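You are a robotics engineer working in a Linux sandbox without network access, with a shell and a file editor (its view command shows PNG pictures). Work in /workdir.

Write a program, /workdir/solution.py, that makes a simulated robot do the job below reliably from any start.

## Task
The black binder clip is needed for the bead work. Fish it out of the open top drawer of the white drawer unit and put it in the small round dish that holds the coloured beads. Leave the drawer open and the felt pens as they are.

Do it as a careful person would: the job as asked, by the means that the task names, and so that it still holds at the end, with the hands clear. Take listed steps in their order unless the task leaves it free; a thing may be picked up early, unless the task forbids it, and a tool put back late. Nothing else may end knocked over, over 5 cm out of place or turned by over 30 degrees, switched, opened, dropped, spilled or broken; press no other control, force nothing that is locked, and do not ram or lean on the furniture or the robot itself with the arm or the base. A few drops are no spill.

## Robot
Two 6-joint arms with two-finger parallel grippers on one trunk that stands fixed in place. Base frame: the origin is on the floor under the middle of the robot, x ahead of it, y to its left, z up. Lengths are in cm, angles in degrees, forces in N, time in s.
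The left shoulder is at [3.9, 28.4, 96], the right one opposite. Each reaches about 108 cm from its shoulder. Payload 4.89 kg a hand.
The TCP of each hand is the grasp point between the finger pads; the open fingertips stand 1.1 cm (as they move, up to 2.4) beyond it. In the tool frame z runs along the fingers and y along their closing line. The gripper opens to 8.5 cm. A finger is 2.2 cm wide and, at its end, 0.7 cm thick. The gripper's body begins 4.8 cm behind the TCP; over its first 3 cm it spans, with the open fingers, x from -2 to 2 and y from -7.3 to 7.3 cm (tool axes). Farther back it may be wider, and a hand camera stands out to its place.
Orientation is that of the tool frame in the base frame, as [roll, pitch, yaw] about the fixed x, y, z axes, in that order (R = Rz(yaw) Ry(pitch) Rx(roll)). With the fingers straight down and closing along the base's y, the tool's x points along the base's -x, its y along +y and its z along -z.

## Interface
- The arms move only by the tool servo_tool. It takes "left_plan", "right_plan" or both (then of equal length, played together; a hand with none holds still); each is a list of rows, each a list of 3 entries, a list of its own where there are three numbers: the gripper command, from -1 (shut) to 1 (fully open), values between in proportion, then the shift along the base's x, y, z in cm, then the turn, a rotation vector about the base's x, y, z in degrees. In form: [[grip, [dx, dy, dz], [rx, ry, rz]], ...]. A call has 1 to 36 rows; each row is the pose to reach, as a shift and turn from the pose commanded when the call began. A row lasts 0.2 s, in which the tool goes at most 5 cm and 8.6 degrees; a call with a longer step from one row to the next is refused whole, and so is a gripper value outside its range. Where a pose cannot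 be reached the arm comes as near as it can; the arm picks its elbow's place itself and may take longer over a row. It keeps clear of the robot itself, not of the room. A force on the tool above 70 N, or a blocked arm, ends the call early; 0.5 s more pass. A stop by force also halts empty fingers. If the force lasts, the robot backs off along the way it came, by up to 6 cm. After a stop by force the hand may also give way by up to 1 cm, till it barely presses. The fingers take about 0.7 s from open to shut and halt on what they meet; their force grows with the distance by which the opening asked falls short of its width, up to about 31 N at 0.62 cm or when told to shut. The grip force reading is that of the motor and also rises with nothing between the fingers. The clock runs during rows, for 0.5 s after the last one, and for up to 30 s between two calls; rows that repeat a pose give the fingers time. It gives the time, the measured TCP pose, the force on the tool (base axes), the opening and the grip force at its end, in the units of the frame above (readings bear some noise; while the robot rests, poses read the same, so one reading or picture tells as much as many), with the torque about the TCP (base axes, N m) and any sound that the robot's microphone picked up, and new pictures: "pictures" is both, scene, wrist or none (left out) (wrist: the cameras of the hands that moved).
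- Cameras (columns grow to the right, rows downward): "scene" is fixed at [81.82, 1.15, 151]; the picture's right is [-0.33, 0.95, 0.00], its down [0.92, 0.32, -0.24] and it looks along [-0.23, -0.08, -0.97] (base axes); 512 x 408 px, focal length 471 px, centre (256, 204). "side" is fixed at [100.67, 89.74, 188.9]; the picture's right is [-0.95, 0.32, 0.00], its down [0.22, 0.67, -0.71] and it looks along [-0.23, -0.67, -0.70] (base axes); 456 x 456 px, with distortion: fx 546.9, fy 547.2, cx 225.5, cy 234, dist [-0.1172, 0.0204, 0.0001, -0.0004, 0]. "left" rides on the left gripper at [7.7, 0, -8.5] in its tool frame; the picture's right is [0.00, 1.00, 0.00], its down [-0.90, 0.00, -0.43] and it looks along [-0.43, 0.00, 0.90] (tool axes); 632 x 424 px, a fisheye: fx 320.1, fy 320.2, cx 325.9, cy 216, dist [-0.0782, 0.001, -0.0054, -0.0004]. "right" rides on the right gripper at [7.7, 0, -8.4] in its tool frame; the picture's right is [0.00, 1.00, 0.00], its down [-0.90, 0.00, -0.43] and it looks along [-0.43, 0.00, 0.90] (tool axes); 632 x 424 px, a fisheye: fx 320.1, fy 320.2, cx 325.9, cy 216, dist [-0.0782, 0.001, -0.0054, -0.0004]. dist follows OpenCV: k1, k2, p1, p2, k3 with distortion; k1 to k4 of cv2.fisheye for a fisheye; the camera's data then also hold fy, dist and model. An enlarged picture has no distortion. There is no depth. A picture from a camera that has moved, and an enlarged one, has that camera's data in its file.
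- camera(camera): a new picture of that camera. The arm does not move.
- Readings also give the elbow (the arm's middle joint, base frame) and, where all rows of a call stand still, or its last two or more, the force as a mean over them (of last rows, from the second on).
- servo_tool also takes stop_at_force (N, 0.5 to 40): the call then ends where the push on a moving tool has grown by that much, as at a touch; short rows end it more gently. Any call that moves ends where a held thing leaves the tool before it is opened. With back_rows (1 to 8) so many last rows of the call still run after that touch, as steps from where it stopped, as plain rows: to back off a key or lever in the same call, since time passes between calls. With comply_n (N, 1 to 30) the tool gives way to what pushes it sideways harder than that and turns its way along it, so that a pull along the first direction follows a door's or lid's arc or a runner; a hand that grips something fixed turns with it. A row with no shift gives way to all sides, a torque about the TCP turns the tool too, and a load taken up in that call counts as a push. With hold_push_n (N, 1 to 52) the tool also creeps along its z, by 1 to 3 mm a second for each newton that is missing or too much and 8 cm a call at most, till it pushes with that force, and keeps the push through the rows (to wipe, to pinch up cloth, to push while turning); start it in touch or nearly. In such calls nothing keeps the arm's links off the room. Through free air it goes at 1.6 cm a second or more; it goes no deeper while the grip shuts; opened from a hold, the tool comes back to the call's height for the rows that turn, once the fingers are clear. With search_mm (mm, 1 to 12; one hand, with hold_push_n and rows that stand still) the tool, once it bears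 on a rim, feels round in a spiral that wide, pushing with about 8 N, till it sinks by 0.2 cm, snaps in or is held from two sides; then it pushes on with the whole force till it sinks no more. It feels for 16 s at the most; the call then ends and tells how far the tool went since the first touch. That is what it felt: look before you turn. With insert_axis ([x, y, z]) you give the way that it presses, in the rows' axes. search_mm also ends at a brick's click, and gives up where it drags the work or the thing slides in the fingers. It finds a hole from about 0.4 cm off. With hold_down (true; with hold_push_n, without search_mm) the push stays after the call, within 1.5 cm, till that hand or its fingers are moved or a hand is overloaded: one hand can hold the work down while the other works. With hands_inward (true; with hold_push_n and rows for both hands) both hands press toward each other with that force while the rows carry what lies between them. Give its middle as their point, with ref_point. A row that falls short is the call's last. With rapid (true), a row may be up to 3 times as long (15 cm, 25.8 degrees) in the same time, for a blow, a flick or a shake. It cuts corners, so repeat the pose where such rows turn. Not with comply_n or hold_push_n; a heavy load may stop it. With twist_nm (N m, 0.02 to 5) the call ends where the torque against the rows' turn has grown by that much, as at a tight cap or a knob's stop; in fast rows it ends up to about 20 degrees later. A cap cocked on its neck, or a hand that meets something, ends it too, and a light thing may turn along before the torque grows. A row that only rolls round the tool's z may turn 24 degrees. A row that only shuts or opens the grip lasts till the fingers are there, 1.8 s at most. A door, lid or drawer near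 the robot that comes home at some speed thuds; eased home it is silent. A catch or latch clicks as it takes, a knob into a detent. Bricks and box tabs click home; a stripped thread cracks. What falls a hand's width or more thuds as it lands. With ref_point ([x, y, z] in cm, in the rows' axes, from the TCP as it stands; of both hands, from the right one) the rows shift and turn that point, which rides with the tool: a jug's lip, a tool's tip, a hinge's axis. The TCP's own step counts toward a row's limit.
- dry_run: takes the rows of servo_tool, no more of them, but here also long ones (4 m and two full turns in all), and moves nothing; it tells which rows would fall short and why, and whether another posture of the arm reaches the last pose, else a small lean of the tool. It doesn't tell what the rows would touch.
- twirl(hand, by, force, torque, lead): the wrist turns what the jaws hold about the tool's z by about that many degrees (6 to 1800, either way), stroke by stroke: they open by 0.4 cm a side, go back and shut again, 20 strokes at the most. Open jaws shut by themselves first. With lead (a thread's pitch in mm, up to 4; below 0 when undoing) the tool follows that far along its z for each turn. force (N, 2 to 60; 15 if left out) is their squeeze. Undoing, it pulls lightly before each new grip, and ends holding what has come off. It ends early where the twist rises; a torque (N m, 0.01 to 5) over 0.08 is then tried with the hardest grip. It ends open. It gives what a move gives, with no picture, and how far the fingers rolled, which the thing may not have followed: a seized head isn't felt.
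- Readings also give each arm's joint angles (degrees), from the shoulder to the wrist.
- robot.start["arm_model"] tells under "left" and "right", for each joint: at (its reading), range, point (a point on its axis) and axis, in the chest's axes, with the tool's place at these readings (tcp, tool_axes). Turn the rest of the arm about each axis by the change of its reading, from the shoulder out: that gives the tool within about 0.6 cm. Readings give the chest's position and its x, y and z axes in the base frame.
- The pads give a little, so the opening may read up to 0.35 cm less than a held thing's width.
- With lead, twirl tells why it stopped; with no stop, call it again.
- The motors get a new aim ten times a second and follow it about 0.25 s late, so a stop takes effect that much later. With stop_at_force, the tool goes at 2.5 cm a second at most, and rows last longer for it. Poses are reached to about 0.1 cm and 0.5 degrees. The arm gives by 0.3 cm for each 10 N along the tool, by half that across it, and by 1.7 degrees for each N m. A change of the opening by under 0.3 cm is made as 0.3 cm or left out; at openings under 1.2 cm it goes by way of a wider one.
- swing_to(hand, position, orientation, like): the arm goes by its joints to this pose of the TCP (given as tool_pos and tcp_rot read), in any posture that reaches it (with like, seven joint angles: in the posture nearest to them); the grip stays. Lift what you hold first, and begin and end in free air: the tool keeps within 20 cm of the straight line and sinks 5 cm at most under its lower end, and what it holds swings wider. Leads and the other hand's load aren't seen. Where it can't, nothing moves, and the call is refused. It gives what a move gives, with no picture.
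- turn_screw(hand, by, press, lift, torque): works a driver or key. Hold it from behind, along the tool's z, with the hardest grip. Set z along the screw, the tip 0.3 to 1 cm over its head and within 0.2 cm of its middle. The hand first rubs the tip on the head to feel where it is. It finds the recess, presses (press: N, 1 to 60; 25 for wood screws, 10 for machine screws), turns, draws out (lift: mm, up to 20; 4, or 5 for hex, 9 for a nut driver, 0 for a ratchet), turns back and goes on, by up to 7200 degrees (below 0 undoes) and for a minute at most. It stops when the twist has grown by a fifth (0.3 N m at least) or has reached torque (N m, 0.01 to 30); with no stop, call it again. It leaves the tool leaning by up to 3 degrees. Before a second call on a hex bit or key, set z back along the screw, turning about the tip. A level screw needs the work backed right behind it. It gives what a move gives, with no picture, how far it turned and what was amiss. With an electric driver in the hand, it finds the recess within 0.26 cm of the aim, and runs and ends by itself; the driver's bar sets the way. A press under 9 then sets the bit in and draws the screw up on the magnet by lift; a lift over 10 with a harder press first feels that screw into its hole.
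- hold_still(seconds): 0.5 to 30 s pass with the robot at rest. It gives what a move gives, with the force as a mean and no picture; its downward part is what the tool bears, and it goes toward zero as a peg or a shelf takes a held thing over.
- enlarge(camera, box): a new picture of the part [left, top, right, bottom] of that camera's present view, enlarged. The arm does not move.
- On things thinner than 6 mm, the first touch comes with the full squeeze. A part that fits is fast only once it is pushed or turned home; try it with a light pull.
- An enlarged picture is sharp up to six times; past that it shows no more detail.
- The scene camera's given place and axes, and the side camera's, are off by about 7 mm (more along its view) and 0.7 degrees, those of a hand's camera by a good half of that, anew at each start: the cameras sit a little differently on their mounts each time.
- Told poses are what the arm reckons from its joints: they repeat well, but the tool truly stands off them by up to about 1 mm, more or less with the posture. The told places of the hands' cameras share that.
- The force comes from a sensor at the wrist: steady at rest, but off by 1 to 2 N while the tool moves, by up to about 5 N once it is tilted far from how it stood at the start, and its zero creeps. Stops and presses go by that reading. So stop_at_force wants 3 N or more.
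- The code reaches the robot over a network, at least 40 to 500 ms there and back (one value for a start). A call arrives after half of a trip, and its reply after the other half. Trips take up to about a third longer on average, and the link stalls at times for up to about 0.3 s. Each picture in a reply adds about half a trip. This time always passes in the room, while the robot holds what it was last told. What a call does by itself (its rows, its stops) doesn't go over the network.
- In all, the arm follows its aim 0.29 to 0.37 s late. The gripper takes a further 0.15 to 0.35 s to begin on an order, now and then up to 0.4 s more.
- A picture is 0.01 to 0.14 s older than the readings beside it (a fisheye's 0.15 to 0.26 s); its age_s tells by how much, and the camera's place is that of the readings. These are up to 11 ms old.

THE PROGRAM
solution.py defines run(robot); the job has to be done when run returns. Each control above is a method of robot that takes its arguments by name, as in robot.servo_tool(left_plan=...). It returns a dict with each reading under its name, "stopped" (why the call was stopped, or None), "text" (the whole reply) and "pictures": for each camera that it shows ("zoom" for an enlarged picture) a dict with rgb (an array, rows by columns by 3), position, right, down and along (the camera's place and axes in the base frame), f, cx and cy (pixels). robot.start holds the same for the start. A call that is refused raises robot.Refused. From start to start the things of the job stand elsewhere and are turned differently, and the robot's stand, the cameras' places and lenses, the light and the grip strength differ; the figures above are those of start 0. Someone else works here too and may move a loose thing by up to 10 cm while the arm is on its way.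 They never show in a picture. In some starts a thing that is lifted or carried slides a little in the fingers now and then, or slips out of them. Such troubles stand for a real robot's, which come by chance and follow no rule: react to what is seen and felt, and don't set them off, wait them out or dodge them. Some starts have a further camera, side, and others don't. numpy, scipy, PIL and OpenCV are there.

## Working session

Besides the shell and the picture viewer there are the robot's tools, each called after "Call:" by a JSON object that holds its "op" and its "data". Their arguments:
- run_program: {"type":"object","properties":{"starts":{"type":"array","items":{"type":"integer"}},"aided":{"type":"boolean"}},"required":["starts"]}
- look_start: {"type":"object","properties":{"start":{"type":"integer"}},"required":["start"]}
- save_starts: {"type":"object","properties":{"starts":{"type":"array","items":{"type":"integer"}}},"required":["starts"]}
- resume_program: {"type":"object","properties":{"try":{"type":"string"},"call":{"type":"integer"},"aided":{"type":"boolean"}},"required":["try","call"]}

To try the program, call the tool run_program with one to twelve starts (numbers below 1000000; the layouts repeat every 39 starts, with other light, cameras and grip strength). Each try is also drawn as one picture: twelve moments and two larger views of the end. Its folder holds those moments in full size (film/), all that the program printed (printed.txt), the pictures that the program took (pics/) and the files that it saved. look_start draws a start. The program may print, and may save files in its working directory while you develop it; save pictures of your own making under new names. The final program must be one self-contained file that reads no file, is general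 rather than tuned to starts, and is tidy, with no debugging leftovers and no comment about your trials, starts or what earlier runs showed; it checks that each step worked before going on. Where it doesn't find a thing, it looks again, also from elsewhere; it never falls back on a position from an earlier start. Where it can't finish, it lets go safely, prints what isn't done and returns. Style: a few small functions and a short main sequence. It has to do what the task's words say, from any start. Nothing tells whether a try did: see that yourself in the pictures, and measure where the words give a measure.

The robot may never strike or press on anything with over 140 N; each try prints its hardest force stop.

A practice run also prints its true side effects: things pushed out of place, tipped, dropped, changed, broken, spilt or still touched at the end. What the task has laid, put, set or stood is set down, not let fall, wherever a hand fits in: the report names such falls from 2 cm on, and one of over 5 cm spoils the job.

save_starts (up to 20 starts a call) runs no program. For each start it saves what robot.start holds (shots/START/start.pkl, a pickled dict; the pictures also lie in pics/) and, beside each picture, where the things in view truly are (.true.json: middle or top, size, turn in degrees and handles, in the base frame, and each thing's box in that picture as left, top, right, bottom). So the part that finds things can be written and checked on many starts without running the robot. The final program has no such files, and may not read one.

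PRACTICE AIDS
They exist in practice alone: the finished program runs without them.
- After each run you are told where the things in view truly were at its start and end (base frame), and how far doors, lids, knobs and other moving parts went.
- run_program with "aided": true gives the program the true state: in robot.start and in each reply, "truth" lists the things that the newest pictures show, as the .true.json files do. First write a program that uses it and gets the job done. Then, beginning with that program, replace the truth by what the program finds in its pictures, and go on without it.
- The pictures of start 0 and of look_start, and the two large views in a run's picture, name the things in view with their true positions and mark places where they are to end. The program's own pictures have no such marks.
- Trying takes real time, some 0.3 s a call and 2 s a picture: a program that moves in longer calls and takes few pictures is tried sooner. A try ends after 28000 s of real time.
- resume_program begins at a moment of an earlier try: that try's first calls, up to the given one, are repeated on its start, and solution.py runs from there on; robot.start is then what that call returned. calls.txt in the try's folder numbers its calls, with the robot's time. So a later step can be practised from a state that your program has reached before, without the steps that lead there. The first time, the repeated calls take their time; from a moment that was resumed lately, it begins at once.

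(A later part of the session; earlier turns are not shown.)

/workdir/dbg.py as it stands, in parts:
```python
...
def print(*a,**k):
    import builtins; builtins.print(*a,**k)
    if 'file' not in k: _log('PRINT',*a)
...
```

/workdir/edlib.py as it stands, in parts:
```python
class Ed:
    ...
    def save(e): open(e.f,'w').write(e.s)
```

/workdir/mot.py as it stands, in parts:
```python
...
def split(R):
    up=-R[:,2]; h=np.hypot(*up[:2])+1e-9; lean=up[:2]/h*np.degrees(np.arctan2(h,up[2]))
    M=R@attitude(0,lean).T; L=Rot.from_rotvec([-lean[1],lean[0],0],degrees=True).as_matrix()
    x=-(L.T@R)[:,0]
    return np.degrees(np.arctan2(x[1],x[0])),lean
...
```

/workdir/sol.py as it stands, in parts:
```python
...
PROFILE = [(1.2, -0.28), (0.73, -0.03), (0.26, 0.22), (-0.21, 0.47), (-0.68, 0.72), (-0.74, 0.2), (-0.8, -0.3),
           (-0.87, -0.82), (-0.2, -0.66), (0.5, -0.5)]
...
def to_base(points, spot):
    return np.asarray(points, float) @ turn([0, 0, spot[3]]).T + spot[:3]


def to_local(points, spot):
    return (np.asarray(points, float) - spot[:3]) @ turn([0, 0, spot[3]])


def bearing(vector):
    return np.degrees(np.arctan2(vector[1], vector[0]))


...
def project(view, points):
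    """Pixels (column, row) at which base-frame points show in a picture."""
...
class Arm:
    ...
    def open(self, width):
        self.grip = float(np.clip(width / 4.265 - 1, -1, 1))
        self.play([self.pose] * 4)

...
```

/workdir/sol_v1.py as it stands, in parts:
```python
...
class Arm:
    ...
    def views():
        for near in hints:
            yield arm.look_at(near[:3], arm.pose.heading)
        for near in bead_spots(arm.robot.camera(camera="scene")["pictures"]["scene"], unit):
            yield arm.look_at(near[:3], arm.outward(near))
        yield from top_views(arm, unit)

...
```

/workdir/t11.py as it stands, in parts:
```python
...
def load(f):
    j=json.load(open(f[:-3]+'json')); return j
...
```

```bash
cd /workdir; sed -n 340,680p sol.py
```

```text
def find_pens(view, unit, area):
    """Spots of the pens' coloured caps, each turned towards its barrel."""
    image, points, inside = area_view(view, unit, area, FLOOR + 0.5, 0.1)
    tint = cv2.GaussianBlur(np.log(image + 10), (0, 0), 1)
    caps = (np.ptp(tint - np.median(tint[inside], 0), axis=2) > 0.25) & inside
    count, labels = cv2.connectedComponents(np.uint8(caps))
    pens = []
    for cells in (points[labels == label][:, :2] for label in range(1, count)):
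        if 150 < len(cells) < 1000:
            cap = np.array([*cells.mean(0), FLOOR, bearing(np.linalg.eigh(np.cov(cells.T))[1][:, 1])])
            pens.append(fit(view, PEN_MARKS, cap, 0.2, 0.1, np.r_[-6:7:2, 174:187:2], 0.02)[1])
    return pens


def find_unit(robot):
    """Rough spot of the drawer unit, from the camera that shows it best."""
    found = []
    for camera in robot.start["pictures"]:
        view = robot.camera(camera=camera)["pictures"][camera]
        middle = view["position"] + view["along"] * (FLOOR - view["position"][2]) / view["along"][2]
        near = np.array([*middle[:2], 0, bearing(middle)])
        found.append(fit(view, UNIT_MARKS, near, 50, 0.5, np.arange(-90, 91, 2), 0.05))
    score, unit = best(found)
    if score < 0.4:
        raise Setback("the drawer unit was not found")
    return unit


# ---------------------------------------------------------------- arm

class Arm:
    """One arm with its hand and its camera."""

    def __init__(self, robot, side):
        self.robot, self.side, self.model = robot, side, robot.start["arm_model"][side]
        self.chest = np.array(robot.start["chest position"])
        self.grip, self.heading, self.mount = 1.0, 0.0, (np.zeros(3), 0.0)
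        self.view, self.grasp, self.missed = None, None, []
        self.read(robot.hold_still(seconds=0.5))

    def read(self, reply):
        rotation = Rotation.from_euler("xyz", reply[self.side + "_tcp_rot"], degrees=True).as_matrix()
        up = -rotation[:, 2]
        lean = towards(bearing(up)) * np.degrees(np.arccos(min(up[2], 1)))
        heading = bearing(-turn([lean[1], -lean[0], 0]) @ rotation[:, 0])
        self.heading += wrap(heading - self.heading)
        self.pose = Pose(np.array(reply[self.side + "_tool_pos"]), self.heading, lean)
        self.width = reply[self.side + "_grip_width"]

    def outward(self, point):
        """Bearing of a point from the shoulder."""
        return bearing(point[:3] - self.chest - self.model["point"][0])

    def unwound(self, pose):
        """The pose with the heading at which the last joint is within its range."""
        middle = self.outward(pose.pos) - 10
        return pose._replace(heading=middle + wrap(pose.heading - middle))

    def joints_for(self, pose):
        """Where the joints lie at a pose; None if it is out of reach or near a joint's limit."""
        at, axis, point, limits = (np.array(self.model[key]) for key in ("at", "axis", "point", "range"))
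        pose, angles = self.unwound(pose), at.copy()
        pan = self.outward(pose.pos) - bearing(self.model["tcp"] - point[0])
        angles[0] += pan * axis[0, 2]
        angles[6] += (pose.heading - pan) * axis[6, 2]
        for _ in range(25):
            rotation, origin, axes, joints = np.eye(3), self.chest, [], []
            for a, p, change in zip(axis, point, angles - at):
                axes.append(rotation @ a)
                joints.append(rotation @ p + origin)
                rotation = rotation @ turn(a * change)
                origin = joints[-1] - rotation @ p
            tcp = rotation @ self.model["tcp"] + origin
            twist = cv2.Rodrigues(pose.axes @ self.model["tool_axes"] @ rotation.T)[0].ravel()
            error = np.r_[pose.pos - tcp, 30 * twist]
            if np.linalg.norm(error) < 0.1:
                free = (angles > limits[:, 0] + 10) & (angles < limits[:, 1] - 10)
                return joints if np.delete(free, 2).all() else None
            jacobian = np.c_[np.cross(axes, tcp - np.array(joints)), 30 * np.array(axes)].T
            step = np.degrees(jacobian.T @ np.linalg.solve(jacobian @ jacobian.T + np.eye(6), error))
            angles += step * min(1, 25 / np.abs(step).max())
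        return None

    def reaches(self, pose, boxes=()):
        """Whether the arm can come down to a pose, with its wrist off the boxes."""
        joints = self.joints_for(pose)
        if joints is None or boxes and distance(joints[4:6], boxes).min() < 7.5:
            return False
        way = self.pose.way_to(self.unwound(pose.clear()), 4) + [pose]
        return "fall short" not in self.robot.dry_run(**self.plan(way))["text"]

    def plan(self, way):
        return {self.side + "_plan": [
            [self.grip, (pose.pos - self.pose.pos).tolist(),
             np.degrees(cv2.Rodrigues(pose.axes @ self.pose.axes.T)[0]).ravel().tolist()] for pose in way]}

    def play(self, way, **options):
        reply = self.robot.servo_tool(**self.plan(way), **options)
        self.read(reply)
        return reply["stopped"]

    def move(self, goal, step=3.5, **options):
        """Go straight to a pose; tells why the move stopped early, if it did."""
        start, goal = self.pose, self.unwound(goal)
        swing = abs(goal.heading - start.heading) + np.linalg.norm(goal.lean - start.lean)
        way = start.way_to(goal, int(max(np.linalg.norm(goal.pos - start.pos) / step, swing / 7.5)) + 1)
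        for part in (way[first:first + 22] for first in range(0, len(way), 22)):
            stopped = self.play(part + part[-1:], **options)
            if stopped:
                return stopped
        return None

    def go(self, goal, step=3.5, **options):
        """Go straight to a pose, and make sure of being there."""
        for _ in range(2):
            stopped = self.move(goal, step, **options)
            if stopped:
                raise Setback(stopped)
            if np.linalg.norm(self.pose.pos - goal.pos) < 0.6:
                return
        raise Setback("the hand did not get to its goal")

    def withdraw(self):
        """Draw back along the fingers to the travelling height."""
        if self.pose.pos[2] < TRAVEL_Z - 0.5:
            self.go(self.pose.clear(), 2)

    def travel(self, goal):
        self.withdraw()
        self.go(goal.clear())

    def rest(self):
        """Come up to the travelling height, with the fingers wide open unless they hold the clip."""
        self.withdraw()
        if not self.holding() and self.grip < 1:
            self.open(WIDE_OPEN)

    def open(self, width):
        self.grip = float(np.clip(width / 4.265 - 1, -1, 1))
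        self.play([self.pose] * 4)

    def holding(self):
        return self.grasp is not None and self.grip == -1 and self.width > 0.6

    def misses(self, pose):
        """How often the hand has been at this place in vain."""
        return sum(np.linalg.norm(pos - pose.pos) < 0.8 for pos in self.missed)

    def calibrate(self):
        """Find how the camera really sits on the hand, from where the open fingers show."""
        view, axes = self.robot.camera(camera=self.side)["pictures"][self.side], self.pose.axes
        told = (view["position"] - self.pose.pos) @ axes
        view = dict(view, position=told, **{key: view[key] @ axes for key in ("right", "down", "along")})
        score, spot = best(fit(view, finger_marks(), np.array([0, 0, z, 0]), 1.4, 0.04, (-0.5, 0, 0.5), 0.04)
                           for z in np.arange(-1.3, 1.31, 0.1))
        if score < 0.55:
            raise Setback("the fingers were not made out in the hand camera")
        self.mount = to_local(told, spot) - told, -spot[3]

    def corrected(self, view):
        """A picture of the hand camera with its true place, and with the fingers blanked out."""
        axes = self.pose.axes
        roll = turn(axes[:, 2] * self.mount[1])
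        view = dict(view, position=view["position"] + axes @ self.mount[0], rgb=view["rgb"].astype(np.float32),
                    **{key: roll @ view[key] for key in ("right", "down", "along")})
        for side in (1, -1):
            pixels = project(view, (finger_shape(self.width) * [1, side, 1]) @ axes.T + self.pose.pos)
            outline = cv2.convexHull(np.int32(pixels.clip(-9999, 9999)))
            cv2.fillConvexPoly(view["rgb"], outline, (np.nan,) * 3)
            cv2.polylines(view["rgb"], [outline], True, (np.nan,) * 3, int(view["f"] / 40))
        return view

    def look(self):
        self.view = self.corrected(self.robot.camera(camera=self.side)["pictures"][self.side])
        return self.view

    def zoom(self, spot, half):
        """An enlarged picture of the surroundings of a spot; `look` comes first."""
        around = [(*half * towards(a), z) for a in range(0, 360, 45) for z in (0, 3)]
        pixels = project(self.view, spot[:3] + around)
        size = np.array(self.view["rgb"].shape[1::-1]) - 1
        low, high = np.clip(pixels.min(0), 0, size - 40), np.clip(pixels.max(0), 40, size)
        reply = self.robot.enlarge(camera=self.side, box=[int(v) for v in (*low, *high)])
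        return self.corrected(reply["pictures"]["zoom"])


# ---------------------------------------------------------------- finding

def survey(arm, unit, stands):
    """Look into the drawer from each of the stands that is in reach."""
    for *point, lean in stands:
        pose = Pose(to_base(point, unit), unit[3], -lean * towards(unit[3]))
        if arm.reaches(pose):
            arm.travel(pose)
            yield arm.look()


def close_views(arm, points):
    """Look at each of the points that is in reach, in the part of the picture that the fingers leave free."""
    for point in points:
        heading = arm.outward(point)
        for lean, sight in product((0, 10, 20, 30, 40), ([-6, 0, 19], [-10, 0, 19])):
            pose = Pose(np.zeros(3), heading, -lean * towards(heading))
            pose = pose.moved(point[:3] - pose.axes @ (CAMERA + sight)).clear()
            if arm.reaches(pose):
                arm.travel(pose)
                yield arm.look()
                break


def refine_unit(view, unit):
    _, unit = fit(view, UNIT_MARKS, unit, 5, 0.25, np.arange(-3, 3.1, 1))
    score, unit = fit(view, UNIT_MARKS, unit, 0.5, 0.1, np.arange(-1, 1.1, 0.25), 0.02)
    if score < 0.35:
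        raise Setback("the drawer was not made out from close by")
    return unit


def fit_clip(view, near, reach, spread):
    """(score, clip) of the best fit within `reach` and `spread` degrees of the clip `near`."""
    def marks(spot):
        return Clip(spot, near.rest).marks(view["position"])

    _, spot = fit(view, marks, near.spot, reach, 0.1, np.arange(-spread, spread, 5), 0.05)
    score, spot = fit(view, marks, spot, 0.3, 0.05, np.arange(-5, 5.1, 1))
    return score, Clip(spot, near.rest)


def spot_clip(arm, site, area, level, least):
    """The clip if the present view shows it in the area, outside the dish."""
    for near in dark_spots(arm.view, site.unit, area, level):
        if np.linalg.norm(near[:3] - site.dish[:3]) > RIM_RADIUS:
            view = arm.zoom(near, 6)
            score, clip = best(fit_clip(view, Clip(near, rest), 1.4, 180) for rest in RESTS)
            if score > least:
                return clip
    return None


def find_clip(arm, site):
    """The clip if it is in the drawer or on the unit's top; notes where the pens lie."""
    for count, view in enumerate(survey(arm, site.unit, STANDS)):
        area = site.floor_in_sight(view)
        if count == 0:
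            site.note_pens(find_pens(view, site.unit, area))
        clip = spot_clip(arm, site, area, FLOOR, 0.5)
        if clip:
            return clip
    for _ in close_views(arm, to_base(TOP_SIGHTS, site.unit)):
        clip = spot_clip(arm, site, TOP_AREA, TOP, 0.6)
        if clip:
            return clip
    return None


def fit_rim(view, near, reach):
    return fit(view, RIM_MARKS, near, reach, 0.05, faint=0.012)


def dish_guesses(arm, site):
    """Look where the dish was last, where the scene camera shows beads, then over all the top."""
    for view in close_views(arm, [] if site.dish is None else [site.dish]):
        yield site.dish
        yield from bead_spots(view, site.unit)
    scene = arm.robot.camera(camera="scene")["pictures"]["scene"]
    for view in close_views(arm, [*bead_spots(scene, site.unit), *to_base(TOP_SIGHTS, site.unit)]):
        yield from bead_spots(view, site.unit)


def find_dish(arm, site):
    """Note where the dish stands, known by its beads and its rim, and how its inside looks."""
    for near in dish_guesses(arm, site):
        view = arm.zoom(near, 6.5)
        score, dish = fit_rim(view, near, 2.5)
        if score > 0.38:
            site.dish = dish
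            site.dish_tones.append(inner_tones(view, dish))
            return
    raise Setback("the dish was not found")


def clip_in_dish(arm, site):
    """Whether the dish has kept its place and over 2 cm2 of its inside look other than at first."""
    place = site.dish
    find_dish(arm, site)
    first, now, around = site.dish_tones[0], site.dish_tones[-1], np.ones((5, 5), np.uint8)
    covered = ((now < cv2.erode(first, around) - 0.2) | (now > cv2.dilate(first, around) + 0.2)).any(2)
    return np.linalg.norm(site.dish - place) < 1.5 and covered.sum() * 0.1 ** 2 > 2


def leaning(pitch, roll):
    """A rest on the beads with the handles raised by `pitch`, its height told from the dish's rim."""
    tilt = Rotation.from_euler("yx", [roll, pitch], degrees=True).as_rotvec(degrees=True)
    height = BEAD_HEIGHT - RIM_HEIGHT - (CLIP @ turn(tilt).T)[:, 2].min()
    return Rest(tilt, height, [((0, y, -0.125 * y), 90, y / 4) for y in (0.3, 2.4, 3, 3.6, 4.2)])


def fit_leaning(views, dish):
    """(score, clip) for the clip in the dish, in any tilt, as two views show it."""
    found, eyes = [], [view["position"] for view in views]
    for pitch, roll in product(range(-15, 106, 15), (-25, 0, 25, 90)):
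        first, clip = fit_clip(views[0], Clip(dish + [0, 0, RIM_HEIGHT, 0], leaning(pitch, roll)), 3.5, 180)
        second, other = fit_clip(views[1], clip, 1.2, 5)
        rays = np.array([eyes[0] - clip.placed(MIDDLE), other.placed(MIDDLE) - eyes[1]])
        apart = other.placed(MIDDLE) - clip.placed(MIDDLE)
        parts = np.linalg.lstsq(rays.T, apart, rcond=None)[0]
        x, y, z = parts[0] * rays[0]
        found.append(((first + second) / 2 - 0.1 * np.linalg.norm(apart - parts @ rays),
                      Clip(clip.spot + [x, y, 0, 0], clip.rest._replace(height=clip.rest.height + z))))
    return best(found)


def clip_on_rim(arm, dish):
    """The clip if views from two sides show it to hang out over the rim of the dish."""
    aims = to_base([(5, 6, 0), (5, -6, 0)], np.r_[dish[:3], arm.outward(dish)])
    views = [arm.zoom(dish, 7) for _ in close_views(arm, aims)]
    if len(views) < 2:
        return None
    score, clip = fit_leaning(views, dish)
    overhang = np.hypot(*to_local(clip.placed(CLIP), dish)[:, :2].T).max() - RIM_RADIUS
    return clip if score > 0.45 and overhang > 0.4 else None


# ---------------------------------------------------------------- planning

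Grasp = namedtuple("Grasp", "cost pose width opening clip")
SKEWS, ROLLS = range(-45, 46, 15), range(-8, 9, 4)
SWINGS = (0, 180, 90, 270, 45, 135, 225, 315)
PRESS_POINTS = [(x, y, -0.125 * y) for x in (0, 0.8, -0.8) for y in (0, 3.2)]
PITCHES = (0, -10, 10, -18, 18, -26, 26, -34, 34, -42, 42)


def hand_gap(pose, opening, boxes, backs=(0, 1, 2, 3.5, 5, 7, 10, 14, 18, 23)):
    """Least distance between the hand and the boxes while it comes in along its fingers."""
    balls = hand_shape(round(opening, 1))
    points = (balls[:, :3] - np.outer(backs, [0, 0, 1])[:, None]) @ pose.axes.T + pose.pos
    return (distance(points, boxes) - balls[:, 3]).min()


def pinch(clip, hold, flip, skew, pitch, roll):
```

```bash
cd /workdir; sed -n 680,1000p sol.py; cat t35.py; cat dbg.py; cat edlib.py
```

```text
def pinch(clip, hold, flip, skew, pitch, roll):
    """The grasp at one of the clip's holds, with the fingertips just off the floor; None if the pads miss it."""
    aim, heading, drawback = hold
    heading += clip.spot[3] + flip + skew
    pose = Pose(clip.placed(aim), heading, pitch * towards(heading) + roll * towards(heading + 90))
    axes = pose.axes
    x, y, z = ((clip.placed(CLIP) - pose.pos) @ axes).T
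    swept = y[np.abs(x) < 1.3]
    middle, opening = (swept.min() + swept.max()) / 2, np.ptp(swept) + 1.2
    corner = middle * axes[2, 1] - 1.1 * abs(axes[2, 0]) - (opening / 2 + 0.5) * abs(axes[2, 1])
    depth = min((pose.pos[2] + corner - clip.spot[2] - 0.13) / -axes[2, 2], 1.6)
    bite = np.minimum(1.1 - np.abs(x), depth - z)
    firm = min(bite[y < swept.min() + 0.25].max(), bite[y > swept.max() - 0.25].max())
    if firm < 0.18:
        return None
    cost = drawback + abs(skew) / 6 + (pitch / 30) ** 2 + (roll / 6) ** 2 + 4 * max(0, 0.8 - firm)
    width = np.ptp(swept)
    return Grasp(cost, pose.moved(axes @ [0, middle, depth - fingertip(width)]), width, opening, clip)


def look_back(grasp, boxes):
    """How far back from a grasp the wide open hand has room and the clip in sight, or None."""
    for length in (6, 9, 12, 16):
        pose = grasp.pose.back(length)
        ray = np.linspace(grasp.clip.placed([0, 0, 0]), pose.pos + pose.axes @ CAMERA, 40)[6:]
        if distance(ray, boxes).min() > 0.8 and hand_gap(pose, WIDE_OPEN, boxes) > 1:
            return length
    return None


def plan_grasp(arm, clip, boxes):
    """The best grasp that has room and is in reach, or None."""
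    found = []
    for choice in product(clip.rest.holds, (0, 180), SKEWS, PITCHES, ROLLS):
        grasp = pinch(clip, *choice)
        if grasp and hand_gap(grasp.pose, grasp.opening, boxes, (0,)) > MARGIN:
            gap = hand_gap(grasp.pose, grasp.opening, boxes)
            swing = abs(arm.unwound(grasp.pose).heading - arm.outward(clip.spot)) / 300
            if gap > MARGIN:
                found.append(grasp._replace(cost=grasp.cost + 3 * max(0, 1.3 - gap) + swing + arm.misses(grasp.pose)))
    ranked = sorted(found, key=lambda grasp: grasp.cost)
    return next((grasp for grasp in ranked if look_back(grasp, boxes) and arm.reaches(grasp.pose, boxes)), None)


def press_on(clip, point, heading, lean):
    """The shut fingertips resting on the clip above one of its points; None if they meet the floor first."""
    pose = Pose(clip.placed(point), heading, lean)
    axes, tips = pose.axes, pose.pos + np.outer(np.arange(5, -1, -0.05), [0, 0, 1])
    x, y, z = np.moveaxis((clip.placed(CLIP) - tips[:, None]) @ axes, -1, 0)
    tip = tips[((np.abs(x) < 1.1) & (np.abs(y) < 0.7) & (z < 0)).any(1).argmax()]
    if tip[2] - np.abs(axes[2, :2]) @ [1.1, 0.8] < clip.spot[2] + 0.15:
        return None
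    return Grasp(0, pose._replace(pos=tip - fingertip(0) * axes[:, 2]), 0, 0, clip)


def useful_shifts(clip, site):
    """The dozen shifts of the clip that gain the most room and spare pens and walls."""
    found, boxes = [], site.boxes()
    for angle in site.unit[3] + np.arange(0, 360, 15):
        path = np.outer(np.arange(17), np.r_[towards(angle), 0])
        gaps = distance(clip.placed(CLIP) + path[:, None], boxes).min(1)
        for length in (3, 6, 9, 12, 16):
            least = gaps[1:length + 1].min(initial=0.4)
            if least > -0.25:
                room = distance(clip.placed([0, 0.5, 0]) + path[length] + [(0, 0, 0), (0, 0, 6)], boxes)
                found.append((length / 12 - room.min(initial=6) - min(gaps[length], 1) - 2 * least, path[length]))
    return [shift for _, shift in sorted(found, key=lambda item: item[0])[:12]]


def plan_drag(arm, clip, site):
    """(start, shift) of a drag that has room, is in reach and has not been tried; or None."""
    def fits(*poses):
        return all(hand_gap(pose, 0, boxes) > 0.4 for pose in poses) and arm.reaches(poses[-1], boxes)

    boxes, shifts = site.boxes(), useful_shifts(clip, site)
    leans = [np.zeros(2)] + [lean * towards(site.unit[3] + angle) for lean in (12, 24) for angle in SWINGS]
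    for lean, point, swing in product(leans, PRESS_POINTS if shifts else [], SWINGS):
        start = press_on(clip, point, site.unit[3] + swing, lean)
        if start and not arm.misses(start.pose) and look_back(start, boxes) and fits(start.pose):
            for shift in shifts:
                if fits(*start.pose.way_to(start.pose.moved(shift), 4)):
                    return start, shift
    return None


def carried(grasp, pose, points):
    """Where points of the grasped clip are when the hand is at a pose."""
    return (grasp.clip.placed(points) - grasp.pose.pos) @ grasp.pose.axes @ pose.axes.T + pose.pos


def plan_slide(arm, site, pulled):
    """The two ends of a move that slides the drawer by one of its side walls."""
    boxes = site.boxes(without=SIDE_BOXES)
    for lean, x, y in product((0, 15, -15, 30), (-7, -12), (-17.2, 17.2)):
        ends = [Pose(to_base([x - out, y, 55.2], site.unit), site.unit[3], -lean * towards(site.unit[3]))
                for out in (site.pulled, pulled)]
        if all(hand_gap(end, 3, boxes) > 1.5 and arm.reaches(end, boxes) for end in ends):
            return ends
    raise Setback("the drawer's side walls are out of reach")


def dish_surface(radius):
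    """Height over the unit's top of what lies at that distance from the dish's middle."""
    wall = np.clip(0.4 + (radius - 2.55) * 2.16, BEAD_HEIGHT, RIM_HEIGHT + 0.1)
    return np.where(radius < RIM_RADIUS + 0.6, wall, 1.2)


def lowest_in_dish(grasp, pose, dish):
    """(cost, pose) for the hand shifted over the dish; a clip that is low, flat and in the middle costs least."""
    hand, middle = hand_shape(round(grasp.width + 0.7, 1)), carried(grasp, pose, [0, 0.8, 0])
    shape = np.vstack([carried(grasp, pose, CLIP), hand[:, :3] @ pose.axes.T + pose.pos]) - middle
    shifts = np.array(list(product(np.arange(-1.25, 1.3, 0.25), repeat=2)))
    radii = np.linalg.norm(shape[:, :2] + shifts[:, None], axis=2)
    heights = (dish_surface(radii) - shape[:, 2] + np.r_[np.zeros(len(CLIP)), hand[:, 3]]).max(1) + 0.1
    costs = heights + 2 * max(np.ptp(shape[:len(CLIP), 2]), 3) + 3 * radii[:, :len(CLIP)].max(1, initial=3.05)
    index = costs.argmin()
    return costs[index], pose.moved(dish[:3] + [*shifts[index], heights[index]] - middle)


def plan_release(arm, dish):
    """The best pose in reach for letting go of the held clip."""
    grasp, found = arm.grasp, []
    for heading, pitch in product(arm.outward(dish) + np.arange(-170, 160, 10), range(-45, 46, 5)):
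        lean = turn([0, 0, heading - grasp.pose.heading])[:2, :2] @ grasp.pose.lean
        tipped = pitch - lean @ towards(heading)
        cost, pose = lowest_in_dish(grasp, Pose(np.zeros(3), heading, lean + tipped * towards(heading)), dish)
        found.append((cost + (tipped / 60) ** 2 + abs(heading - arm.pose.heading) / 600, pose))
    for _, pose in sorted(found, key=lambda item: item[0]):
        if arm.reaches(pose):
            return pose
    raise Setback("the dish is out of reach")


# ---------------------------------------------------------------- doing

def approach(arm, grasp, boxes):
    """Bring the open fingers near the clip and look again; gives the grasp as corrected."""
    arm.travel(grasp.pose)
    arm.go(grasp.pose.back(look_back(grasp, boxes)), 2.5)
    arm.look()
    score, clip = fit_clip(arm.zoom(grasp.clip.spot, 5.5), grasp.clip, 1.5, 25)
    change = clip.spot - grasp.clip.spot
    if score < 0.4 or np.hypot(*change[:2]) > 0.9 or abs(change[3]) > 12:
        raise Setback("the clip is no longer where it was seen")
    grasp = grasp._replace(pose=grasp.pose.moved(change[:3]), clip=clip)
    arm.open(grasp.opening)
    arm.go(grasp.pose.back(3), 1.5)
    return grasp


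def take(arm, grasp, boxes):
    """Close on the clip and lift it."""
    grasp = approach(arm, grasp, boxes)
    arm.move(grasp.pose, 0.5, stop_at_force=5)
    if np.linalg.norm(arm.pose.pos - grasp.pose.pos) < 0.3:
        arm.open(0)
        if abs(arm.width - grasp.width) < 0.6:
            arm.grasp = grasp._replace(pose=arm.pose)
            return arm.withdraw()
        arm.open(grasp.opening)
    arm.missed.append(grasp.pose.pos)
    raise Setback("the fingers did not get hold of the clip")


def drag(arm, start, shift, boxes):
    """Press the shut fingertips lightly on the clip and draw it along the floor, as long as they stay on it."""
    arm.missed.append(start.pose.pos)
    pose = approach(arm, start, boxes).pose
    arm.move(pose.back(-0.3), 0.3, stop_at_force=3)
    for part in (0, 0.25, 0.25, 0.25, 0.25):
        if arm.pose.pos[2] < pose.pos[2] - 0.2 or arm.move(arm.pose.moved(part * shift), 0.4, hold_push_n=4):
            break
    arm.rest()


def let_go(arm):
    arm.open(arm.width + 0.7)
    arm.grasp = None
    arm.go(arm.pose.back(3), 0.7)
    arm.rest()


def put_back(arm):
    """Set the held clip down where it was taken."""
    pose = arm.grasp.pose
    arm.travel(pose)
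    arm.go(pose.back(3), 2)
    arm.move(pose, 0.3, stop_at_force=4)
    let_go(arm)


def slide_drawer(arm, site, pulled):
    """Take the drawer by a side wall and slide it till it stands `pulled` further out than at first."""
    if abs(pulled - site.pulled) < 0.3:
        return
    start, end = plan_slide(arm, site, pulled)
    arm.travel(start)
    arm.open(3)
    arm.go(start.back(4), 2)
    arm.go(start, 0.5, stop_at_force=5)
    arm.open(0)
    held, start = 0.8 < arm.width < 1.6, arm.pose
    if held:
        arm.move(start._replace(pos=end.pos), 0.5, stop_at_force=25)
        site.note_slide(arm.pose.pos - start.pos)
    arm.open(3)
    arm.rest()
    if abs(pulled - site.pulled) >= 0.3:
        raise Setback("the drawer did not slide all the way")


def make_room(arm, clip, site):
    """Slide the drawer further out if the clip lies far under the top, else drag the clip free."""
    if site.pulled < 6 and to_local(clip.spot[:3], site.unit)[0] > -6:
        slide_drawer(arm, site, 12)
    elif way := plan_drag(arm, clip, site):
        drag(arm, *way, site.boxes())


def fetch(arm, site):
    """Pick up the clip; a poor grasp is taken only when making room has not led to a better one."""
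    for limit in (6, 7, 8, 10, 20):
        clip = find_clip(arm, site)
        if not clip:
            return None
        grasp = plan_grasp(arm, clip, site.boxes())
        if grasp and grasp.cost < limit:
            return take(arm, grasp, site.boxes())
        if clip.spot[2] == FLOOR:
            make_room(arm, clip, site)
    raise Setback("the fingers do not fit round the clip")


def lay_in(arm, dish):
    """Lay the held clip on the beads, once the dish is seen to stand under the hand."""
    pose = plan_release(arm, dish)
    arm.travel(pose.back(7))
    arm.look()
    score, seen = fit_rim(arm.zoom(dish, 5.5), dish, 2)
    if score < 0.27 or np.linalg.norm(seen[:2] - dish[:2]) > 0.9:
        raise Setback("the dish is no longer where it was seen")
    arm.go(pose.moved([0, 0, 2.5]), 1.5)
    arm.move(pose, 0.3, stop_at_force=4)
    let_go(arm)


def prepare(arm):
    """Find the unit, move the idle arm aside and set the hand camera right."""
    unit = find_unit(arm.robot)
    Arm(arm.robot, "left").go(Pose(to_base([-32, 42, 98], unit), 0, np.zeros(2)))
    for _ in survey(arm, unit, STANDS[1:]):
        arm.calibrate()
        return Site(refine_unit(arm.look(), unit))
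    raise Setback("the drawer is out of reach")


def check_dish(arm, site):
    """See that the clip lies well inside the dish; one that hangs over the rim is picked up again."""
    shows = clip_in_dish(arm, site)
    if clip := clip_on_rim(arm, site.dish):
        boxes = site.boxes(without=[DISH_BOX])
        if grasp := plan_grasp(arm, clip, boxes):
            take(arm, grasp, boxes)
        raise Setback("the clip hung over the rim of the dish")
    if not shows:
        raise Setback("the clip does not show in the dish")


def move_clip(arm, site):
    """Bring the clip into the dish from wherever it is now."""
    arm.rest()
    find_dish(arm, site)
    if not arm.holding():
        fetch(arm, site)
    if arm.holding():
        lay_in(arm, site.dish)
    check_dish(arm, site)


def stand_clear(arm):
    """Let go of everything and lift the hand well clear."""
    if arm.holding():
        put_back(arm)
    arm.rest()
    arm.move(arm.pose.moved([0, 0, max(0, TRAVEL_Z + 12 - arm.pose.pos[2])]))


def persist(step, arm, *args):
    """The result of a step, tried anew after each setback; None if it never works."""
    for _ in range(ROUNDS):
        try:
            return step(arm, *args) or True
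        except (Setback, arm.robot.Refused) as why:
            print(f"Setback: {why}.")
    return None


def run(robot):
    arm = Arm(robot, "right")
    site = persist(prepare, arm)
    if not site or not persist(move_clip, arm, site):
        print("Not done: the clip was not seen to lie in the dish.")
    persist(stand_clear, arm)
    if site and site.pulled:
        if not persist(slide_drawer, arm, site, 0):
            print("Not done: the drawer stands further out than it did.")
        persist(stand_clear, arm)
import pickle,sys,numpy as np,cv2
from sol import *
V=[it for it in pickle.load(open(sys.argv[1]+'/views.pkl','rb')) if it[0]=='fit_clip']
ims=[]
for k in (0,3):
    name,v,a,r,T=V[k]; v=dict(v,rgb=v['rgb'].astype(np.float32)); im=np.nan_to_num(v['rgb']).astype(np.uint8).copy()
    c=T['binder clip']; true=np.r_[to_base([0,-1.72,0],np.array([*c['centre'],c['yaw']]))[:2],49,c['yaw']]
    for sp,col in ((true,(0,255,0)),(r[1][0],(255,0,0))):
        cl=Clip(sp,FLAT)
        for p in project(v,to_base(cl.marks(v['position'])[:,:3],sp)): cv2.circle(im,tuple(int(x) for x in p),1,col,-1)
    print(k,r[0],r[1][0],true,v['position'])
    ims.append(cv2.resize(im,(800,800)))
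cv2.imwrite('m.png',np.hstack(ims)[...,::-1])


# ---- development logging
import pickle, time, traceback
_F=open('dbg.txt','w') if __name__!='x' else None; _V=[]; _T={}
def _log(*a):
    print(*[np.round(x,2).tolist() if isinstance(x,(np.ndarray,float,np.floating)) else x for x in a],file=_F,flush=True)
def _pk(x):
    if isinstance(x,Clip): return (x.spot,tuple(x.rest))
    if isinstance(x,dict): return dict(x,rgb=x['rgb'].astype(np.float16))
    return tuple(_pk(y) for y in x) if isinstance(x,tuple) else x
def _wrap(name,show,keep=False):
    f=globals()[name]
    def g(*a,**k):
        t=time.time()
        try: r=f(*a,**k)
        except Setback as e: _log(name,'SETBACK',e); raise
        _log(name,*show(a,r),'%.1fs'%(time.time()-t))
        if keep: _V.append((name,_pk(a[0]),_pk(a[1:]),_pk(r),dict(_T)))
        return r
    globals()[name]=g
def _tc():
    c=_T.get('binder clip')
    return ['| true',to_base([0,-1.72,0],np.array([*c['centre'],c['yaw']])),c['yaw'],c['tilt']] if c else []
_wrap('fit_clip',lambda a,r:[r[0],str(np.round(r[1].rest.tilt).astype(int).tolist()).replace(' ',''),r[1].spot,*_tc()],True)
_wrap('fit_rim',lambda a,r:[*r],True)
_wrap('refine_unit',lambda a,r:[r],True)
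_wrap('find_unit',lambda a,r:[r])
_wrap('dark_spots',lambda a,r:[np.array(r)],True)
_wrap('bead_spots',lambda a,r:[np.array(r)],True)
_wrap('clip_in_dish',lambda a,r:[r,_cov(a[1])])
def _cov(s):
    f,n,k=s.dish_tones[0],s.dish_tones[-1],np.ones((5,5),np.uint8); return ((n<cv2.erode(f,k)-.2)|(n>cv2.dilate(f,k)+.2)).any(2).sum()/100
_wrap('find_pens',lambda a,r:[np.array([[*to_local(p[:3],a[1])[:2],wrap(p[3]-a[1][3])] for p in r]).round()],True)
def _p(g,b):
    if not g: return [None]
    r=g.pose; return [r.pos,'h',round(r.heading),'p',round(r.lean@towards(r.heading)),'r',round(r.lean@towards(r.heading+90)),'w',g.width,'op',g.opening,'gap',hand_gap(r,g.opening,b),'c',g.cost]
_wrap('plan_grasp',lambda a,r:_p(r,a[2]))
_wrap('plan_drag',lambda a,r:[r[0].pose.pos,r[0].pose.heading,r[0].pose.lean,r[1]] if r else [None])
_fc=fit_clip.__closure__ and [c.cell_contents for c in fit_clip.__closure__ if getattr(c.cell_contents,'__name__','')=='fit_clip'][0]; _fl=fit_leaning
def fit_leaning(views,dish):
    keep=globals()['fit_clip']; globals()['fit_clip']=_fc
    try: r=_fl(views,dish)
    finally: globals()['fit_clip']=keep
    c=_T.get('binder clip'); _V.append(('lean',[_pk(v) for v in views],dish,_pk(r),dict(_T)))
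    _log('LEAN',r[0],'tilt',np.round(r[1].rest.tilt),'yaw',r[1].spot[3],'mid',r[1].placed([0,1.72,0])-dish[:3],*(['| true',np.array(c['centre'])-dish[:3],c['yaw'],c['tilt']] if c else []))
    return r
_wrap('plan_release',lambda a,r:[r.pos,r.heading,r.lean])
_wrap('plan_slide',lambda a,r:[r[0].pos,r[1].pos,r[0].lean])
class _Robot:
    def __init__(s,r): s.r=r; s.start=r.start; s.Refused=r.Refused
    def __getattr__(s,n):
        def f(**k):
            r=getattr(s.r,n)(**k)
            for t in r.get('truth') or []: _T[t['name']]=t
            if n=='dry_run' and 'fall short' in r['text']: _log('   dry',r['text'][:110])
            if n=='servo_tool' and 'right_plan' in k:
                _log('   mv t',r['time_s'],np.array(r['right_tool_pos']),'w',r['right_grip_width'],'F',np.array(r['right_contact_force']),(r['stopped'] or '')[:70],*[l for l in r['text'].split('\n') if not l.startswith(('left','right','chest','time_s','stopped'))])
            return r
        return f
_run=run
def print(*a,**k):
    import builtins; builtins.print(*a,**k)
    if 'file' not in k: _log('PRINT',*a)
def run(robot):
    try: _run(_Robot(robot))
    except Exception: _log(traceback.format_exc()); raise
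    finally: pickle.dump(_V,open('views.pkl','wb'))
_wrap('clip_on_rim',lambda a,r:[None if r is None else r.spot])
class Ed:
    def __init__(e,f='sol.py'): e.f=f; e.s=open(f).read()
    def rep(e,a,b):
        assert e.s.count(a)==1,(e.s.count(a),a); e.s=e.s.replace(a,b)
    def between(e,a,b,new):
        i=e.s.index(a); j=e.s.index(b,i) if b else len(e.s); e.s=e.s[:i]+new+e.s[j:]
    def save(e): open(e.f,'w').write(e.s)
```

```bash
cd /workdir; rm -f m.png; export OMP_NUM_THREADS=1; python t35.py runs/035_start434; ls runs | tail -70 | tr '\n' ' '; ls runs/*/views.pkl | wc -l; head -30 runs/035_start434/dbg.txt | cut -c1-220
```

```text
0 0.8227963 [  76.20825846   -6.68195058   49.         -142.        ] [  76.26487816   -6.92634692   49.         -143.        ] [67.67267592  2.12168569 85.29020837]
3 0.59981877 [  76.75825846   -7.63195058   49.         -143.        ] [  76.26487816   -6.92634692   49.         -143.        ] [67.26908027  4.36466585 62.23288989]
026_start396 026_start397 026_start398 026_start399 026_start400 026_start401 027_start10 027_start15 027_start2 027_start21 027_start6 027_start7 028_start391 028_start397 029_start0 029_start1 029_start12 029_start14 029_start20 029_start30 029_start5 029_start9 030_start0 030_start1 030_start14 030_start20 030_start24 030_start33 030_start5 030_start9 031_start402 031_start403 031_start404 031_start405 031_start406 031_start407 031_start408 031_start409 031_start410 031_start411 031_start412 031_start413 032_start414 032_start415 032_start416 032_start417 032_start418 032_start419 032_start420 032_start421 032_start422 032_start423 032_start424 032_start425 033_start426 033_start427 033_start428 033_start429 033_start430 033_start431 033_start432 033_start433 034_start434 034_start435 034_start436 034_start437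 034_start438 034_start439 034_start440 035_start434 112
find_unit [85.29, 5.18, 0.0, -0.41] 8.1s
   mv t 14.6 [70.25, 5.3, 76.0] w 8.51 F [0.4, 0.0, 0.5] 
refine_unit [85.24, 5.43, 0.0, 0.34] 0.5s
bead_spots [[93.03, -5.8, 60.0, 0.0]] 0.0s
   mv t 22.5 [90.9, -6.77, 70.39] w 8.51 F [0.0, -0.1, -0.7] 
bead_spots [[94.03, -7.6, 60.0, 0.0]] 0.0s
fit_rim 0.7699999809265137 [94.38, -8.1, 60.0, 0.0] 0.0s
   mv t 26.5 [75.3, 2.45, 76.03] w 8.51 F [1.2, 0.5, 0.0] 
find_pens [[-22.0, 0.0, 91.0], [-19.0, 0.0, 91.0], [-16.0, 1.0, 90.0], [-14.0, 0.0, 90.0], [-11.0, 0.0, 90.0]] 0.1s
dark_spots [[76.21, -6.63, 49.0, 0.0], [89.26, -9.48, 49.0, 0.0], [89.11, -6.48, 49.0, 0.0]] 0.0s
fit_clip 0.8199999928474426 [0,0,0] [76.21, -6.68, 49.0, -142.0] | true [76.26, -6.93, 49.9] -143.0 0 0.1s
fit_clip 0.5 [96,0,0] [76.61, -7.13, 49.0, -144.0] | true [76.26, -6.93, 49.9] -143.0 0 0.1s
fit_clip 0.33000001311302185 [0,90,0] [76.51, -6.18, 49.0, -151.0] | true [76.26, -6.93, 49.9] -143.0 0 0.1s
plan_grasp [75.83, -6.2, 51.73] h -52 p -26 r 0 w 3.2 op 4.4 gap 1.65 c 1.01 3.6s
   mv t 33.6 [70.78, 0.2, 68.5] w 8.51 F [1.1, 0.1, 0.8] 
   mv t 36.0 [74.18, -4.12, 57.12] w 8.51 F [0.9, 0.2, 1.3] 
fit_clip 0.6000000238418579 [0,0,0] [76.76, -7.63, 49.0, -143.0] | true [76.26, -6.93, 49.9] -143.0 0 0.0s
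PRINT Setback: the clip is no longer where it was seen.
   mv t 39.7 [70.86, 0.21, 68.46] w 8.51 F [0.8, 0.7, 1.0] 
   mv t 44.1 [94.21, -8.14, 70.53] w 8.51 F [0.6, 0.7, -0.7] 
fit_rim 0.8500000238418579 [94.43, -8.2, 60.0, 0.0] 0.0s
   mv t 48.2 [75.3, 2.41, 76.04] w 8.51 F [0.5, -0.6, -0.2] 
find_pens [[-22.0, 0.0, 91.0], [-19.0, 1.0, 91.0], [-17.0, 0.0, 91.0], [-14.0, 0.0, 90.0], [-11.0, 0.0, 92.0]] 0.1s
dark_spots [[76.22, -6.63, 49.0, 0.0], [88.82, -9.78, 49.0, 0.0], [89.12, -6.78, 49.0, 0.0]] 0.0s
fit_clip 0.8199999928474426 [0,0,0] [76.22, -6.73, 49.0, -142.0] | true [76.26, -6.93, 49.9] -143.0 0 0.1s
fit_clip 0.5099999904632568 [96,0,0] [76.57, -7.13, 49.0, -145.0] | true [76.26, -6.93, 49.9] -143.0 0 0.1s
fit_clip 0.33000001311302185 [0,90,0] [76.62, -6.28, 49.0, -152.0] | true [76.26, -6.93, 49.9] -143.0 0 0.1s
plan_grasp [75.84, -6.25, 51.73] h -52 p -26 r 0 w 3.2 op 4.4 gap 1.6 c 1.01 3.5s
   mv t 55.1 [70.77, 0.14, 68.46] w 8.51 F [1.3, 0.5, 0.9] 
   mv t 57.5 [74.26, -4.15, 57.17] w 8.51 F [0.8, 1.0, 1.2] 
```

View /workdir/m.png

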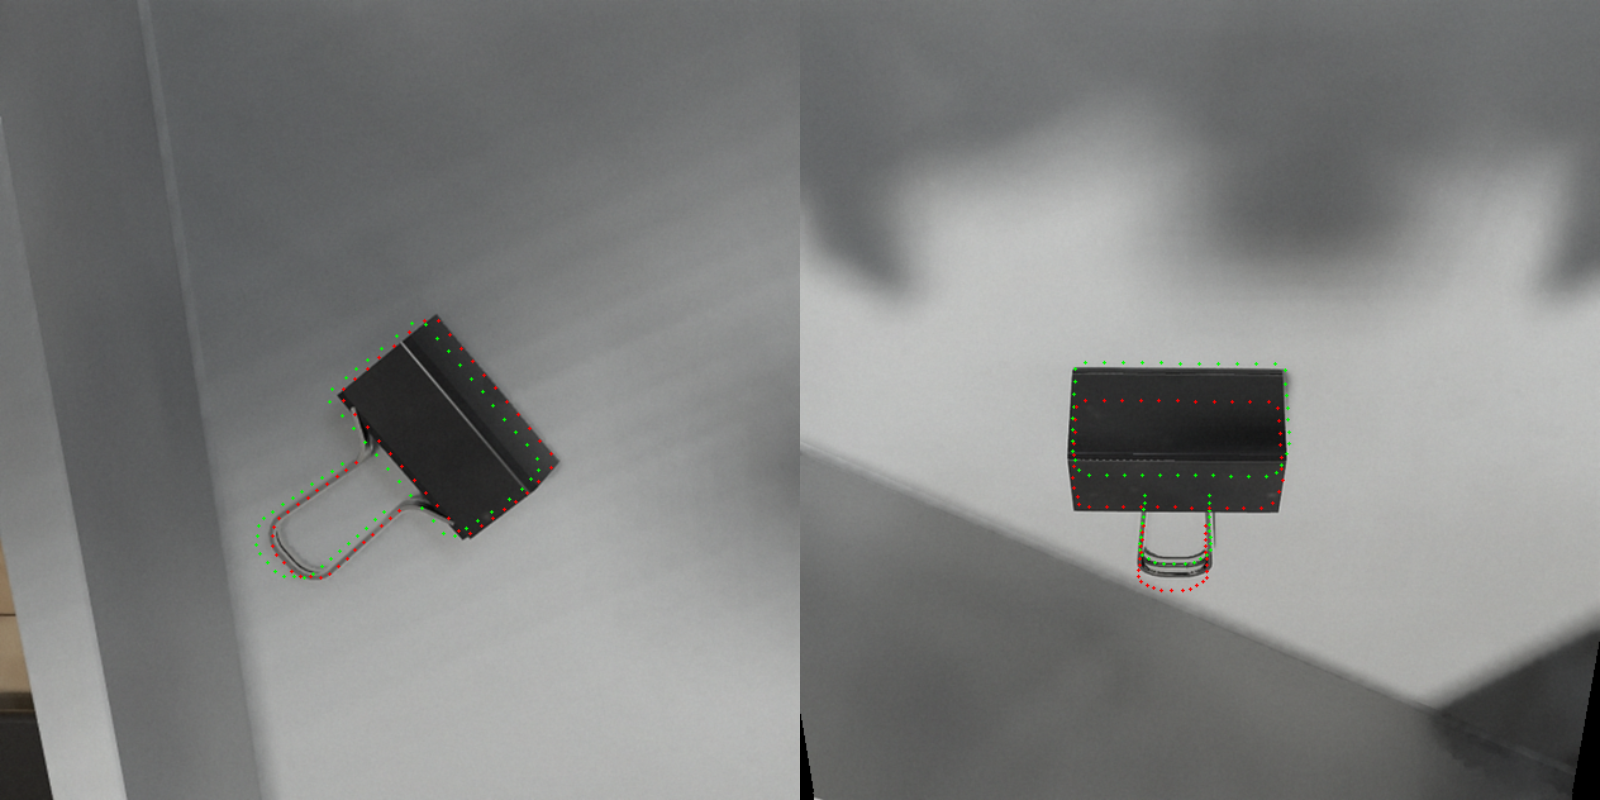

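```bash
cd /workdir; export OMP_NUM_THREADS=1; cat > t36.py <<'E'
import pickle,sys,glob,numpy as np,cv2
from sol import *
out=[]
for f in sorted(glob.glob('runs/*/views.pkl')):
    try: V=pickle.load(open(f,'rb'))
    except Exception as e: print(f,e); continue
    last=None
    for it in V:
        if it[0]!='fit_clip' or len(it)<5: continue
        name,v,a,r,T=it
        c=T.get('binder clip')
        if not c or c.get('tilt',0)>3 or abs(c['centre'][2]-49.9)>0.2: continue
        key=tuple(np.round(v['position'],2))
        if key==last: continue
        last=key
        true=np.r_[to_base([0,-1.72,0],np.array([*c['centre'],c['yaw']]))[:2],49,c['yaw']]
        out.append((f,v,a,r,true))
print(len(out))
pickle.dump(out,open('flatviews.pkl','wb'))
E
python t36.py; ls -la flatviews.pkl; python - <<'E'
import pickle,numpy as np
V=pickle.load(open('/workdir/flatviews.pkl','rb'))
import collections
print(collections.Counter(f.split('/')[1][:3] for f,*_ in V))
print(V[-1][2],V[-1][3]); print(V[0][2],V[0][3])
E
```

```text
652
-rw-r--r-- 1 agent agent 1492261861 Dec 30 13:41 flatviews.pkl
Counter({'021': 78, '023': 73, '013': 69, '009': 68, '007': 51, '020': 45, '019': 35, '024': 35, '016': 33, '017': 30, '030': 26, '015': 22, '035': 20, '027': 18, '025': 16, '029': 16, '028': 9, '005': 8})
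((array([  76.22107706,   -6.68187506,   49.        , -142.        ]), ([0, 0, 0], 0.85, [((0, 0.3, 0), 90, 0.0), ((0, 0.7, 0), 90, 0.39999999999999997), ((0, -0.2, 0), 90, 0.5), ((0, 1.1, 0), 90, 0.8), ((0, -0.7, 0), 90, 1.0), ((0, -0.3, 2), 90, 1.5), ((0, 0.3, 2), 90, 1.5), ((0, 2.8, -0.5), 90, 1.6), ((0, 3.4, -0.5), 90, 1.6), ((2.15, 0.2, -0.3), 0, 1.3), ((-2.15, 0.2, -0.3), 0, 1.3)])), 1.5, 25) (np.float32(0.59583324), (array([  76.82107706,   -7.68187506,   49.        , -142.        ]), ([0, 0, 0], 0.85, [((0, 0.3, 0), 90, 0.0), ((0, 0.7, 0), 90, 0.39999999999999997), ((0, -0.2, 0), 90, 0.5), ((0, 1.1, 0), 90, 0.8), ((0, -0.7, 0), 90, 1.0), ((0, -0.3, 2), 90, 1.5), ((0, 0.3, 2), 90, 1.5), ((0, 2.8, -0.5), 90, 1.6), ((0, 3.4, -0.5), 90, 1.6), ((2.15, 0.2, -0.3), 0, 1.3), ((-2.15, 0.2, -0.3), 0, 1.3)])))
(array([65.60054853, -7.26101869, 49.        ,  0.        ]), 1.2, 180) (np.float32(0.7169643), array([ 66.20054853,  -7.46101869,  49.        , 129.        ]))
```

```bash
cd /workdir; export OMP_NUM_THREADS=1; cat > t37.py <<'E'
import pickle,numpy as np,cv2
from sol import *
V=pickle.load(open('flatviews.pkl','rb'))
rows=[];keep=[]
for f,v,a,r,true in V:
    v=dict(v,rgb=v['rgb'].astype(np.float32))
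    eye=to_local(v['position'],true)
    spot=r[1] if isinstance(r[1],np.ndarray) else r[1][0]
    if np.hypot(*(spot-true)[:2])>2.5: continue
    ys=np.arange(-3,4.5,0.02)
    # line through the body at local x=+-1.15, level z=1
    ext=[]
    for x in (-1.2,1.2):
        pts=to_base(np.c_[np.full_like(ys,x),ys,np.ones_like(ys)],true)
        px=project(v,pts).astype(np.float32)
        g=cv2.remap(v['rgb'],px[None],None,cv2.INTER_LINEAR,borderValue=(np.nan,)*3)[0].max(1)
        if np.isnan(g).any(): break
        lo=np.percentile(g,8); 
        bg=min(np.median(g[:25]),np.median(g[-25:]))
        if bg<1.8*lo: break
        d=g<lo+0.62*(bg-lo)
        d=cv2.morphologyEx(np.uint8(d)[None],cv2.MORPH_CLOSE,np.ones((1,9),np.uint8))[0]
        n,lab=cv2.connectedComponents(d[None]); lab=lab[0]
        k=np.bincount(lab)[1:].argmax()+1
        ext.append((ys[lab==k].min(),ys[lab==k].max()))
    if len(ext)<2 or abs(ext[0][0]-ext[1][0])>0.2 or abs(ext[0][1]-ext[1][1])>0.2: continue
    lo,hi=np.mean(ext,0)
    # model
    P=np.array(PROFILE)+[0,0.85]
    my=eye[1]+(P[:,0]-eye[1])*(1-eye[2])/(P[:,1]-eye[2])
    rows.append((np.degrees(np.arctan2(eye[1],eye[2]-1)),eye[0],eye[1],eye[2],lo,hi,my.min(),my.max()))
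rows=np.array(sorted(rows)); np.save('prof.npy',rows)
for a in range(-60,60,6):
    s=rows[(rows[:,0]>=a)&(rows[:,0]<a+6)]
    if len(s): print(a,len(s),'real',np.median(s[:,4:6],0).round(2),'len',np.median(s[:,5]-s[:,4]).round(2),'model',np.median(s[:,6:8],0).round(2),'len',np.median(s[:,7]-s[:,6]).round(2))
E
python t37.py
```

```text
-54 13 real [-1.76  1.59] len 3.36 model [-1.87  0.67] len 2.54
-48 2 real [-1.46  1.52] len 2.99 model [-1.63  0.78] len 2.42
-42 1 real [-1.5   1.45] len 2.95 model [-1.62  0.79] len 2.41
-36 1 real [-1.17  1.42] len 2.59 model [-1.41  0.89] len 2.31
-30 2 real [-1.15  1.24] len 2.4 model [-1.25  0.97] len 2.22
-24 16 real [-1.41  0.89] len 2.3 model [-1.18  1.04] len 2.21
-18 25 real [-0.97  1.22] len 2.19 model [-1.08  1.07] len 2.14
-12 11 real [-0.97  1.18] len 2.16 model [-1.    1.11] len 2.1
-6 23 real [-0.79  1.25] len 2.02 model [-0.89  1.16] len 2.05
0 24 real [-0.8   1.28] len 2.1 model [-0.79  1.2 ] len 1.99
6 17 real [-0.8   1.28] len 2.09 model [-0.79  1.26] len 2.04
12 25 real [-0.86  1.31] len 2.18 model [-0.84  1.29] len 2.14
18 6 real [-1.01  1.38] len 2.38 model [-0.92  1.34] len 2.26
24 24 real [-1.12  1.38] len 2.48 model [-1.    1.38] len 2.38
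30 1 real [-1.52  1.38] len 2.9 model [-1.09  1.44] len 2.53
48 3 real [-1.45  0.92] len 2.37 model [-1.52  1.71] len 3.23
```

```bash
cd /workdir; export OMP_NUM_THREADS=1; rm -f m.png; cat > t38.py <<'E'
import pickle,numpy as np,cv2
from sol import *
V=pickle.load(open('flatviews.pkl','rb'))
c=[]
for i,(f,v,a,r,true) in enumerate(V):
    e=to_local(v['position'],true)
    spot=r[1] if isinstance(r[1],np.ndarray) else r[1][0]
    if np.hypot(*(spot-true)[:2])>2.5: continue
    c.append((np.degrees(np.arctan2(np.hypot(*e[:2]),e[2])),bearing(e),np.linalg.norm(e),i))
c=np.array(c); ims=[]
for az in range(-180,180,30):
    s=c[(c[:,1]>=az)&(c[:,1]<az+30)]
    if not len(s): continue
    k=s[(s[:,0]-s[:,2]*0.3).argmax()]; f,v,a,r,true=V[int(k[3])]
    v=dict(v,rgb=v['rgb'].astype(np.float32)); im=np.nan_to_num(v['rgb'])
    p=project(v,to_base([0,1,0.8],true)); h=np.linalg.norm(project(v,to_base([0,1,0.8],true)+3.6*v['right'])-p)
    M=np.array([[200/h,0,200-200/h*p[0]],[0,200/h,200-200/h*p[1]]])
    im=cv2.warpAffine(im,M,(400,400),flags=cv2.INTER_CUBIC); im=(255*(np.clip(im,0,255)/255)**0.6).astype(np.uint8)
    cv2.putText(im,'%d az%d t%d'%(k[3],k[1],k[0]),(5,20),0,0.6,(255,0,0),2); ims.append(im)
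while len(ims)%4: ims.append(ims[0]*0)
cv2.imwrite('m.png',np.vstack([np.hstack(ims[i:i+4]) for i in range(0,len(ims),4)])[...,::-1])
E
python t38.py
```

```text
(no output)
```

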